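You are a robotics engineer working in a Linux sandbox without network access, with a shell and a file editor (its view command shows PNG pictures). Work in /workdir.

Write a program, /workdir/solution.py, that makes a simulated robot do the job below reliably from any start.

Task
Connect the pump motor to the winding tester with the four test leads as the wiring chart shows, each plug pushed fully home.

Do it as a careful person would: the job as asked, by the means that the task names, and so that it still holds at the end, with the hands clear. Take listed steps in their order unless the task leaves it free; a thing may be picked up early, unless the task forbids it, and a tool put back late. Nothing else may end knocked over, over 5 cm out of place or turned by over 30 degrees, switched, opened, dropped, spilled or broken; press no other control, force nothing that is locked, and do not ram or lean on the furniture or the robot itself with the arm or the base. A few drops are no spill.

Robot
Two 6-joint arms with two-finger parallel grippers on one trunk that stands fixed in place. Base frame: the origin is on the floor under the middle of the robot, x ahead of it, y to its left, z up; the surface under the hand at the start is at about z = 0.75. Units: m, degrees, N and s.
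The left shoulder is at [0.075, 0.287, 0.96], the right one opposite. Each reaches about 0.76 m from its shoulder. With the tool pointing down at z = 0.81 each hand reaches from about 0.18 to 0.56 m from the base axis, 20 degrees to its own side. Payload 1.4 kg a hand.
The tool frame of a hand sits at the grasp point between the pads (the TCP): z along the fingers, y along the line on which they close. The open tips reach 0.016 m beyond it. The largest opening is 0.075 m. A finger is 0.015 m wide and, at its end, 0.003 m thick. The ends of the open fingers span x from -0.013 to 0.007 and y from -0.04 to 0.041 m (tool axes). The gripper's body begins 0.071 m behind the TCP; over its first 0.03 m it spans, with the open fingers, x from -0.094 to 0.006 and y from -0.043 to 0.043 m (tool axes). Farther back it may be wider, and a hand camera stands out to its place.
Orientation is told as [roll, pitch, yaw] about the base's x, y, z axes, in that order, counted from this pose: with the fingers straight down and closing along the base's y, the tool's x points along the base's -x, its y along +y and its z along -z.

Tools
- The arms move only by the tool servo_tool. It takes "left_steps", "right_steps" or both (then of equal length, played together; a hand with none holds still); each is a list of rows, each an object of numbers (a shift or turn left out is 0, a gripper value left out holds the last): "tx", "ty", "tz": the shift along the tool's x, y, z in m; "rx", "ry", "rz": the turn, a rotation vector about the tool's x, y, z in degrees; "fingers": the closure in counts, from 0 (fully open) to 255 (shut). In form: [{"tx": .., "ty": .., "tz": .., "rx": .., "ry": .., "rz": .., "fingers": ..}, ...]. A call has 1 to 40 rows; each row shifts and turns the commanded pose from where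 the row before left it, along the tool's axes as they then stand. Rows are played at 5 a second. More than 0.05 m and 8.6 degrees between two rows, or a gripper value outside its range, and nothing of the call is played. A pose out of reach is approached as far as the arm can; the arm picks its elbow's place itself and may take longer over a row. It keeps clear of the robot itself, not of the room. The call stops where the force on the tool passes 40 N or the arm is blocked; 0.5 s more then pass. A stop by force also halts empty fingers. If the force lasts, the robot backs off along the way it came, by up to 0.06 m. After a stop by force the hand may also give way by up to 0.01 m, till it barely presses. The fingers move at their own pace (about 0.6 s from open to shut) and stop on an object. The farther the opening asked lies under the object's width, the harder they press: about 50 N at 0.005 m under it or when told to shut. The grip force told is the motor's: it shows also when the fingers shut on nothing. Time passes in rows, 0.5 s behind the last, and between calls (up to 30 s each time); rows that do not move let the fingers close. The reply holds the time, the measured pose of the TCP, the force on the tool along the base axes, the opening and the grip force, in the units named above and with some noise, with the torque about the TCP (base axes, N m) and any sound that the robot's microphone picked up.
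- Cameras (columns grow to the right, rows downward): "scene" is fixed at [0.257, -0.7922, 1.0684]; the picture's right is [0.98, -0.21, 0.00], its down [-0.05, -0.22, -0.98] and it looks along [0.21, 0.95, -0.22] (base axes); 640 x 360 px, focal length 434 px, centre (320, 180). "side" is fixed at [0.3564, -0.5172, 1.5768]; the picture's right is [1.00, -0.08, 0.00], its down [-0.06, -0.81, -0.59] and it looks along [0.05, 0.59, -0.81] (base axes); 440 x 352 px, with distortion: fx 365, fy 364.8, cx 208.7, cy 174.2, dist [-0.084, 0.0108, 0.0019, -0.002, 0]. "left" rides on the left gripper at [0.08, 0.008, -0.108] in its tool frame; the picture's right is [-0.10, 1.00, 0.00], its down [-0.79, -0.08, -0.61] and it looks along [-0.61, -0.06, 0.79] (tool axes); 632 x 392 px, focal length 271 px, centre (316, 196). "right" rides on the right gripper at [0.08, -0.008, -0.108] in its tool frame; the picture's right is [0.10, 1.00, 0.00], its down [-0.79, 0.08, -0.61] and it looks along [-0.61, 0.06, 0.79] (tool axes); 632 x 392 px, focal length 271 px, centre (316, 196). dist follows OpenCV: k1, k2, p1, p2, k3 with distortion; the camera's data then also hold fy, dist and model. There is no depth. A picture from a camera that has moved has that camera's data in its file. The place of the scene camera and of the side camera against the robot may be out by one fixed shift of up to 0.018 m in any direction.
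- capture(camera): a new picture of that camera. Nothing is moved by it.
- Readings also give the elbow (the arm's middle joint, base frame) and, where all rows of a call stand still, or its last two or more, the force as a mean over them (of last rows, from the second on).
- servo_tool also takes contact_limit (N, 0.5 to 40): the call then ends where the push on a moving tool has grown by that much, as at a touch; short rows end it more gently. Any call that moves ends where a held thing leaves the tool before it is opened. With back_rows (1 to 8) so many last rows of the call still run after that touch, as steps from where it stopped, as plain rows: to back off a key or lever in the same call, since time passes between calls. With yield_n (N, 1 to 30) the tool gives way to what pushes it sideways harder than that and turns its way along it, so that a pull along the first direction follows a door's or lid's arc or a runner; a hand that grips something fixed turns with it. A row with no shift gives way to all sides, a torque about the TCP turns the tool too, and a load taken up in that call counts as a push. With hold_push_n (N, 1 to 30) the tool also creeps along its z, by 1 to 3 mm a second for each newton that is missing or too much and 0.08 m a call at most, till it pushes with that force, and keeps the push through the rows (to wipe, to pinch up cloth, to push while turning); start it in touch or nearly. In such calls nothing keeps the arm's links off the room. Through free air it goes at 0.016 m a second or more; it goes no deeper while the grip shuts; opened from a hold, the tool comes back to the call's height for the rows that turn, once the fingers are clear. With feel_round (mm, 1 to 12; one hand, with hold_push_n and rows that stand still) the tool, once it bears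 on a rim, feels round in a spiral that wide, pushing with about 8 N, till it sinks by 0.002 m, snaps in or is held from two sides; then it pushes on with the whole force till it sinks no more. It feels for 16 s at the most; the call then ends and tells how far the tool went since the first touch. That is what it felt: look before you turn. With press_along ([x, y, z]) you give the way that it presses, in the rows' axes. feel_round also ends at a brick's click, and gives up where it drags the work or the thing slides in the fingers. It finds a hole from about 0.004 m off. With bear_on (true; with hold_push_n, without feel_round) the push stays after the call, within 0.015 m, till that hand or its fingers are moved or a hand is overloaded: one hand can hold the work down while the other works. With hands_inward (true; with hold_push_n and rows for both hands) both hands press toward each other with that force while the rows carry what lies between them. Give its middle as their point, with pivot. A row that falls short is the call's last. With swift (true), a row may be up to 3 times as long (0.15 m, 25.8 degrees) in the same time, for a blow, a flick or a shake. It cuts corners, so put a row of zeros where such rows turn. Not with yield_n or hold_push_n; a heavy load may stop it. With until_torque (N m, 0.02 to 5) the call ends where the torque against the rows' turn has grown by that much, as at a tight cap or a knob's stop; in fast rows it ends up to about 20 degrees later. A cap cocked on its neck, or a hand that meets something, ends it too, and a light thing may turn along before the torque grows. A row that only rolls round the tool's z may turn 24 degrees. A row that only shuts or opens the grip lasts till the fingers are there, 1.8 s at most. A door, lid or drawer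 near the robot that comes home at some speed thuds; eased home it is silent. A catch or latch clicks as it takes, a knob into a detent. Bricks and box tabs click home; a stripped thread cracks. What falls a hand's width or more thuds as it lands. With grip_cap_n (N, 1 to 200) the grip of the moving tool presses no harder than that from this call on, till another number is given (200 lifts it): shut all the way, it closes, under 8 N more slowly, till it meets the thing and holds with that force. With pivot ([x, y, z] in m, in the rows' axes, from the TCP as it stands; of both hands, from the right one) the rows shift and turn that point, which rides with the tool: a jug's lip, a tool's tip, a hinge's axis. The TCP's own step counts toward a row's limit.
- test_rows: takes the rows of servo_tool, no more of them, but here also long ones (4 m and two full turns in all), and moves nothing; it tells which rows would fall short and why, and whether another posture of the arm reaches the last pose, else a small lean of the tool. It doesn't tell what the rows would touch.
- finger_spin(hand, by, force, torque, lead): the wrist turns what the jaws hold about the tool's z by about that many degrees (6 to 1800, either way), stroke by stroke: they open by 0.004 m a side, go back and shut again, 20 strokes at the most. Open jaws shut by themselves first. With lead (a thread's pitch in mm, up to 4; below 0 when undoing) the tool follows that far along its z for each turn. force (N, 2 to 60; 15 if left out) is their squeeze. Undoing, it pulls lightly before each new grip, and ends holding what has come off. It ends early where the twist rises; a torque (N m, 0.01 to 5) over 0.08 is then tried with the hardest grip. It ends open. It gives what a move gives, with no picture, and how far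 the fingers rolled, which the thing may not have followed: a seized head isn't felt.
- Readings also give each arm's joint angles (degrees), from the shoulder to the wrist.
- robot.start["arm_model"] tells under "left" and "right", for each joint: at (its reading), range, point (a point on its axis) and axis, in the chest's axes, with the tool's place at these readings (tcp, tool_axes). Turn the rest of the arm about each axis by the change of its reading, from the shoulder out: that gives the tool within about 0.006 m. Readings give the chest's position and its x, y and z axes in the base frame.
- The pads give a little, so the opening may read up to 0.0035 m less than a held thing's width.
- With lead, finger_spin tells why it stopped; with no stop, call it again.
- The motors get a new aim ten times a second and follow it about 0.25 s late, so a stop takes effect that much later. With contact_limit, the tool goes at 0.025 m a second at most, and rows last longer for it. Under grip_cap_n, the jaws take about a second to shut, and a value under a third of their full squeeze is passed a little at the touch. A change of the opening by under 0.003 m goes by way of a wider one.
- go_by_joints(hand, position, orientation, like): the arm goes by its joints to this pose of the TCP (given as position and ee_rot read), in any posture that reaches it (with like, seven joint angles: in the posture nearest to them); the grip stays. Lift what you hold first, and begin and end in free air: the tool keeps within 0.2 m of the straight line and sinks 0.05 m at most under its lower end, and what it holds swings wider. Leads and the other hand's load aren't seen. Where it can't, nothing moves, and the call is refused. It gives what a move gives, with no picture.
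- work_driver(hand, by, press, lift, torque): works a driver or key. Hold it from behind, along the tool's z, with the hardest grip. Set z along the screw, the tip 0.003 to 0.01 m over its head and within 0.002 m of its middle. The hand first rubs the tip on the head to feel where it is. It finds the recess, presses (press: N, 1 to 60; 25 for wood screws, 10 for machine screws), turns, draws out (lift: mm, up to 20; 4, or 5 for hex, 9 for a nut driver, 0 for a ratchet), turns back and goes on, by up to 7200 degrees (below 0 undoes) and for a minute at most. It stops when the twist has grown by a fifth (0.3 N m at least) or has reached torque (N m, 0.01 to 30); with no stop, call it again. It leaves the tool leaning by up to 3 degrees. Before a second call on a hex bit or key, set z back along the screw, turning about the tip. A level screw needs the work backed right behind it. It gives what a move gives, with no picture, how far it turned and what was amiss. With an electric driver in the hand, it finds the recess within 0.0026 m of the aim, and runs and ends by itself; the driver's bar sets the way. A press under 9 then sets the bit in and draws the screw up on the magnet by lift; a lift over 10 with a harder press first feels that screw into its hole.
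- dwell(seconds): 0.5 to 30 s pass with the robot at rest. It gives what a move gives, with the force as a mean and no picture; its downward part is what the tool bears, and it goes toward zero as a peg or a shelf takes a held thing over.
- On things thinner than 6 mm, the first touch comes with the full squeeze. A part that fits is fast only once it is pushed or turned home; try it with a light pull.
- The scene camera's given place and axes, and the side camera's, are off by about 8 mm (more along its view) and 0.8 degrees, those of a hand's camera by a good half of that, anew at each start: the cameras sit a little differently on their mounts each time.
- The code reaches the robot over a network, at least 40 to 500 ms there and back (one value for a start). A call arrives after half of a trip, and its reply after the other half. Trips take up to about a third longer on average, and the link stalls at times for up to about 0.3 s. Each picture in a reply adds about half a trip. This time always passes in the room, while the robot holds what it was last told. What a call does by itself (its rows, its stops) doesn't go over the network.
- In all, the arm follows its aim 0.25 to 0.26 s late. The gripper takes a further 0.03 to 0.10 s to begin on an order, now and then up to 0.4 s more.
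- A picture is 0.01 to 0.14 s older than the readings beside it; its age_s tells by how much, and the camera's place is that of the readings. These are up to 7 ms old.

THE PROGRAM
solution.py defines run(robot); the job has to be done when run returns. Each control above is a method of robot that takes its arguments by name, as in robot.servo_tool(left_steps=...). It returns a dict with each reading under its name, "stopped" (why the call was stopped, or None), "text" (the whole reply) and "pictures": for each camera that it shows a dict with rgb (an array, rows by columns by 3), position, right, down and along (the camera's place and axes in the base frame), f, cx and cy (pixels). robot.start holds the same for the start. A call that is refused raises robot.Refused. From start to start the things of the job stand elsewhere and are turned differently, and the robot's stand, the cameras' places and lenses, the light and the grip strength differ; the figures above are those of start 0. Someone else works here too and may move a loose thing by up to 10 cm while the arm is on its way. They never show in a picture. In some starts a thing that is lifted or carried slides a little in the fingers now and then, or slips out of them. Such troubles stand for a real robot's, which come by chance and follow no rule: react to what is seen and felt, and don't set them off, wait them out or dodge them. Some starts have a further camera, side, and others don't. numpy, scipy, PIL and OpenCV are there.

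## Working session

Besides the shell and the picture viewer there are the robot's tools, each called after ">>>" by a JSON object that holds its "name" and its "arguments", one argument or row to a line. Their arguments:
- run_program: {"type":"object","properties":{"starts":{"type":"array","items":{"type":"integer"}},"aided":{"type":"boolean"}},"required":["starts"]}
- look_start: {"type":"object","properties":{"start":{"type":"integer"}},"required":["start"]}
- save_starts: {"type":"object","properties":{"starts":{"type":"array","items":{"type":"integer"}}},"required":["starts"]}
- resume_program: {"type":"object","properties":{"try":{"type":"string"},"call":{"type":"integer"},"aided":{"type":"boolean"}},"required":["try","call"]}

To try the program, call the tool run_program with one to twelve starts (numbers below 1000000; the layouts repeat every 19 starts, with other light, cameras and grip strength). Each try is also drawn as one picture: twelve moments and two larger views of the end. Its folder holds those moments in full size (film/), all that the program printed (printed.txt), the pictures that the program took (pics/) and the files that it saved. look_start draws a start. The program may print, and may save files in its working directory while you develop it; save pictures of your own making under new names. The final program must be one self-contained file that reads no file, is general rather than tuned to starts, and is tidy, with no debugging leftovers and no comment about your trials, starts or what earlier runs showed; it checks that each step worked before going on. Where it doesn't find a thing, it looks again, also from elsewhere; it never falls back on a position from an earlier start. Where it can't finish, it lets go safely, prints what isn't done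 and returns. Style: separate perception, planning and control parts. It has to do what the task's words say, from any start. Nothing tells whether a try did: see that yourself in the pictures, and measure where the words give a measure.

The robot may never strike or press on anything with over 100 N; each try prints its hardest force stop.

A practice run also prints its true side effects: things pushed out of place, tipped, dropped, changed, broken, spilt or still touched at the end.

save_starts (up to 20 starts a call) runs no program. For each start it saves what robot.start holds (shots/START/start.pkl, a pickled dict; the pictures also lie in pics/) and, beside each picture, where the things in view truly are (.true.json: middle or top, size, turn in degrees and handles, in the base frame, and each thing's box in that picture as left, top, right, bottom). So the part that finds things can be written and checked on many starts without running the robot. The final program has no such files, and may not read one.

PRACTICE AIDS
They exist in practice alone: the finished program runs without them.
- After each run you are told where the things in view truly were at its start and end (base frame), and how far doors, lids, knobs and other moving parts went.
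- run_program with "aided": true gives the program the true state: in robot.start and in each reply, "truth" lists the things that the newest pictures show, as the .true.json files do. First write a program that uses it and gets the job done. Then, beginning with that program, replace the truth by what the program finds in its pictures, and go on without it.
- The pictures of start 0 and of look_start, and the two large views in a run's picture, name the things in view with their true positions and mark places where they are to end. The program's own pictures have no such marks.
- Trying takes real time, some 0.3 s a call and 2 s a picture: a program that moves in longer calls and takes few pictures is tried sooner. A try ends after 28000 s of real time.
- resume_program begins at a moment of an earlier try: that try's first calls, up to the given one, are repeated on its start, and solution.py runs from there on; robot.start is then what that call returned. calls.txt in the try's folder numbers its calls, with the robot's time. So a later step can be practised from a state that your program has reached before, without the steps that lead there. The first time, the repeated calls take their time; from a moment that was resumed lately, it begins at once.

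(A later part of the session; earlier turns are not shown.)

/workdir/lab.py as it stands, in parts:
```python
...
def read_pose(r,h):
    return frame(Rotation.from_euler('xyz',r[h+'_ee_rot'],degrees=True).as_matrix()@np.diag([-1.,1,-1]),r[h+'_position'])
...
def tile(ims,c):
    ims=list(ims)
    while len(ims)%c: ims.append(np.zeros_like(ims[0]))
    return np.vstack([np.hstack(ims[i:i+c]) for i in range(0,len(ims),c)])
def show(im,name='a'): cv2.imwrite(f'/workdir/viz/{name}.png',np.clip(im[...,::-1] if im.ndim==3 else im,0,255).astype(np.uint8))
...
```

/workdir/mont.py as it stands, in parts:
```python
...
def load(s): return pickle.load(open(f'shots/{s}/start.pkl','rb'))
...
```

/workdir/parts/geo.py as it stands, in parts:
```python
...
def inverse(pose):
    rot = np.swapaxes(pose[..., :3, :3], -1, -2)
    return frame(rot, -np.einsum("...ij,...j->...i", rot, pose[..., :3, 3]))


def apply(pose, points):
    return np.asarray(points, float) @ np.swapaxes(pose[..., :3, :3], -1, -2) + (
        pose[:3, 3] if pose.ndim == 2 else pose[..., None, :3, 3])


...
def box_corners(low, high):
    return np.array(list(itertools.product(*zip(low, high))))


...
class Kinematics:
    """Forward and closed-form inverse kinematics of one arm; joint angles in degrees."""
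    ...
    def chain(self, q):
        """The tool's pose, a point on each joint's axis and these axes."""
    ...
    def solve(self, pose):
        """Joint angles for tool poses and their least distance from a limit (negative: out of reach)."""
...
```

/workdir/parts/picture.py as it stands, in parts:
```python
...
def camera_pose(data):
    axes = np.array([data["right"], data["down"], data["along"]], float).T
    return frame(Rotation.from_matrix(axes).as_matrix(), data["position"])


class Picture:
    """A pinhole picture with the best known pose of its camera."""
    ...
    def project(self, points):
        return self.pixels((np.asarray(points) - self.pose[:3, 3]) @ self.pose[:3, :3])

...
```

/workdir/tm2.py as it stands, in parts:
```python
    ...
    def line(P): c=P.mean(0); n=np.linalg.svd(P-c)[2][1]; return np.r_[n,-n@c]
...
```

View /workdir/viz/a.png

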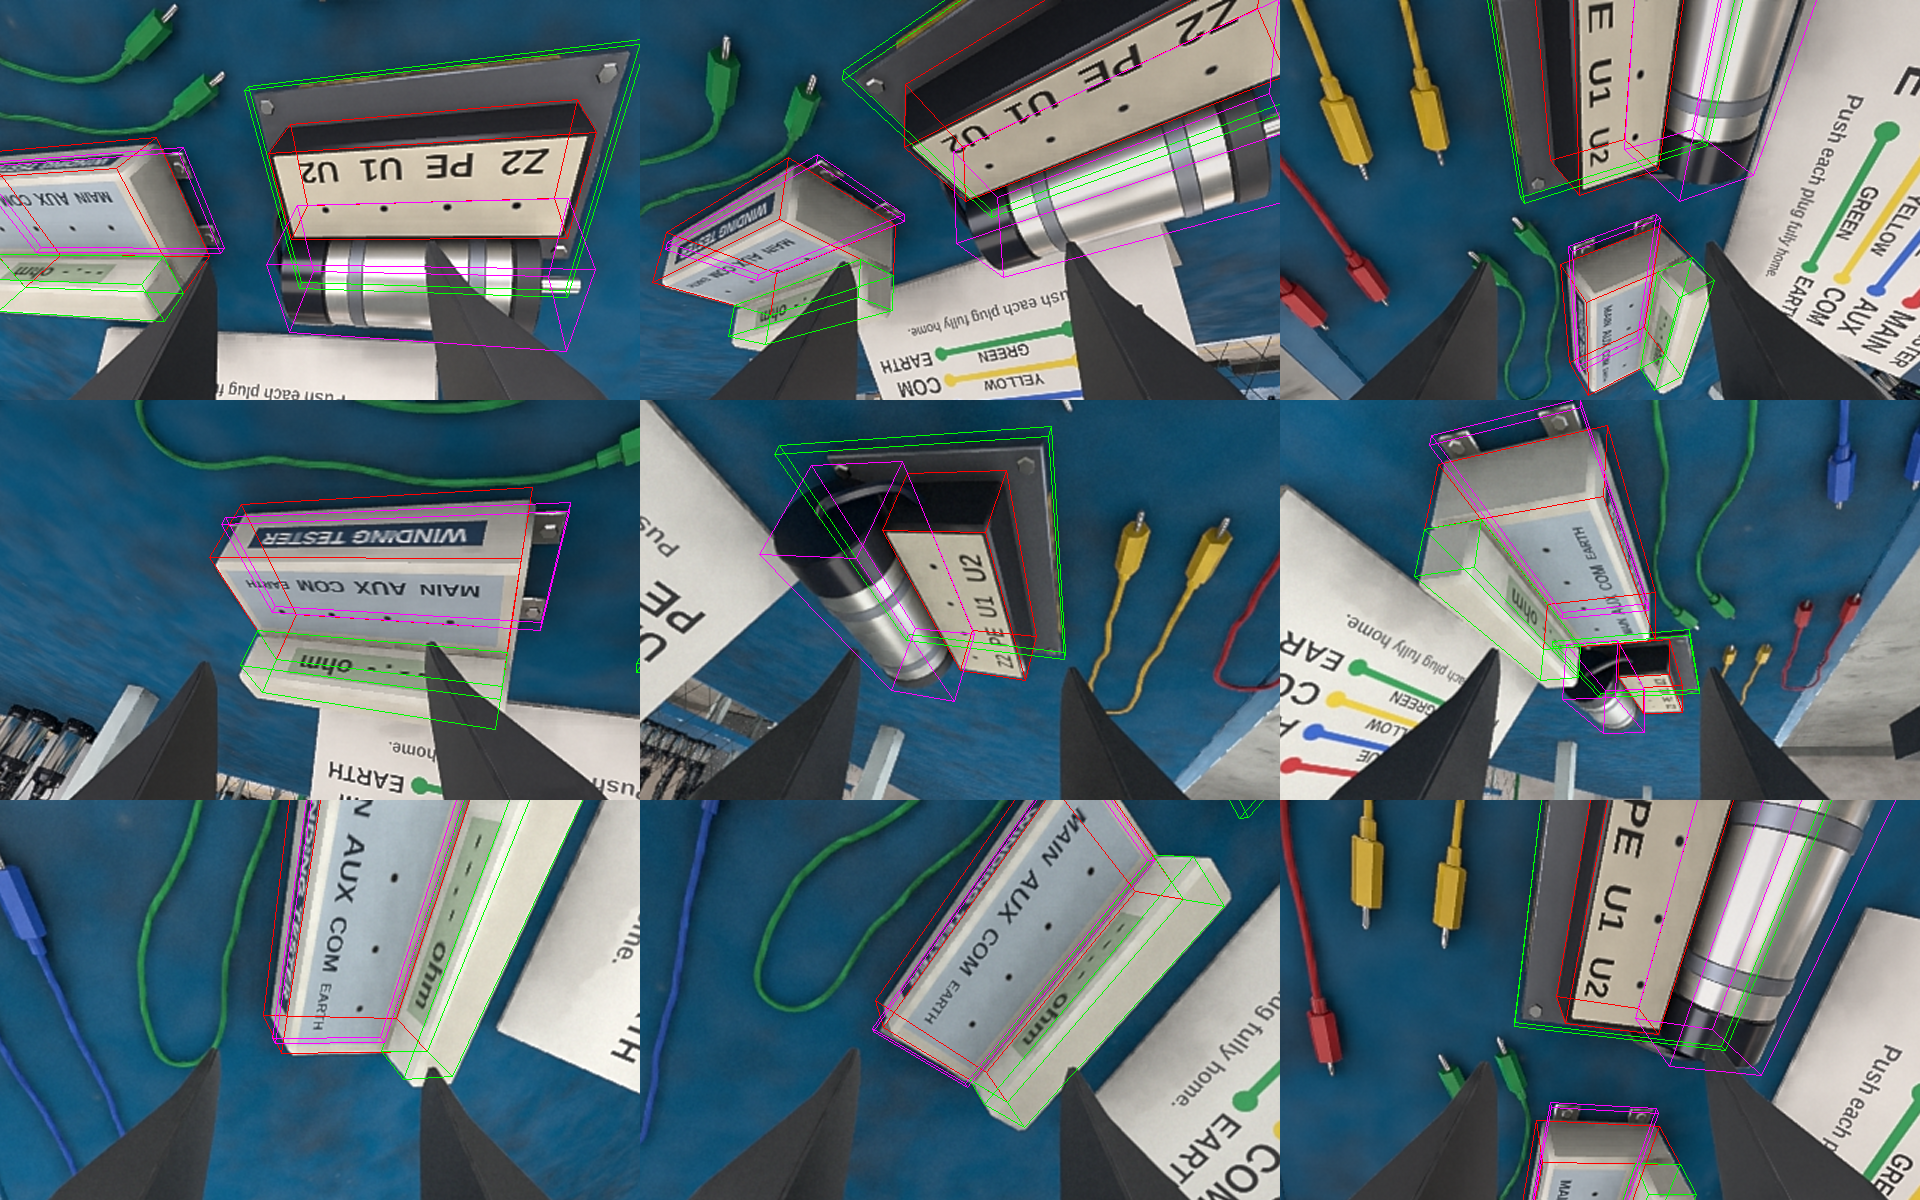

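```bash
cd /workdir; cat > t21.py <<'E'
from lab import *
ims=[]
for s in (0,1,3,5,8,12):
    st=pickle.load(open(f'shots/{s}/start.pkl','rb')); d=st['pictures']['scene']; p=Picture(d,camera_pose(d)); im=cv2.resize(p.rgb,None,fx=1.5,fy=1.5,interpolation=cv2.INTER_CUBIC)
    def box(c,col):
        c=p.project(c)*1.5
        for a in range(8):
            for b in (1,2,4):
                if not a&b: cv2.line(im,tuple(np.int32(c[a])),tuple(np.int32(c[a|b])),col,1)
    box(box_corners((-0.1,-0.4,0.75),(0.16,0.4,0.89)),(255,0,0))
    T=read_pose(st,'right')
    box(apply(T,box_corners((-0.094,-0.05,-0.10),(0.008,0.05,-0.062))),(0,255,0))
    box(apply(T,box_corners((-0.077,-0.032,-0.25),(-0.012,0.032,-0.10))),(0,255,0))
    box(apply(T,box_corners((0.065,-0.025,-0.128),(0.10,0.01,-0.098))),(255,255,0))
    kin=Kinematics(st['arm_model']['right'],np.array(st['chest position']),-1); P=kin.chain(kin.solve(T)[0])[1]
    for c in p.project(P)*1.5: cv2.circle(im,tuple(np.int32(c)),3,(255,0,255),-1)
    print(s,st['chest position'],P[0],d['position'],apply(inverse(T),P[3:]).round(3).tolist())
    ims.append(im[:,:630])
show(tile(ims,3))
E
python t21.py
```

```text
0 [0.0, -0.0, 0.9601] [ 0.06   -0.3     0.9192] [ 0.257  -0.7922  1.0684] [[-0.044, 0.0, -0.24], [-0.073, 0.027, -0.166], [-0.044, 0.0, -0.131]]
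1 [-0.0, -0.0, 0.9601] [ 0.06   -0.3     0.9192] [ 0.2682 -0.8541  1.1039] [[-0.044, 0.0, -0.24], [-0.078, 0.02, -0.166], [-0.044, 0.0, -0.131]]
3 [0.0001, 0.0002, 0.9599] [ 0.0601 -0.2998  0.919 ] [ 0.5275 -0.0122  1.7858] [[-0.044, -0.0, -0.24], [-0.078, 0.02, -0.166], [-0.044, 0.0, -0.131]]
5 [0.0, 0.0001, 0.96] [ 0.06   -0.2999  0.9191] [ 0.8415 -0.3381  1.6888] [[-0.044, -0.001, -0.24], [-0.08, -0.017, -0.166], [-0.044, -0.0, -0.131]]
8 [0.0002, 0.0, 0.96] [ 0.0602 -0.3     0.9191] [0.0741 0.568  1.3614] [[-0.044, 0.0, -0.24], [-0.082, 0.01, -0.166], [-0.044, 0.0, -0.131]]
12 [-0.0, 0.0, 0.9601] [ 0.06   -0.3     0.9192] [ 0.3334 -0.6581  1.3546] [[-0.044, 0.0, -0.24], [-0.073, 0.027, -0.166], [-0.044, 0.0, -0.131]]
```

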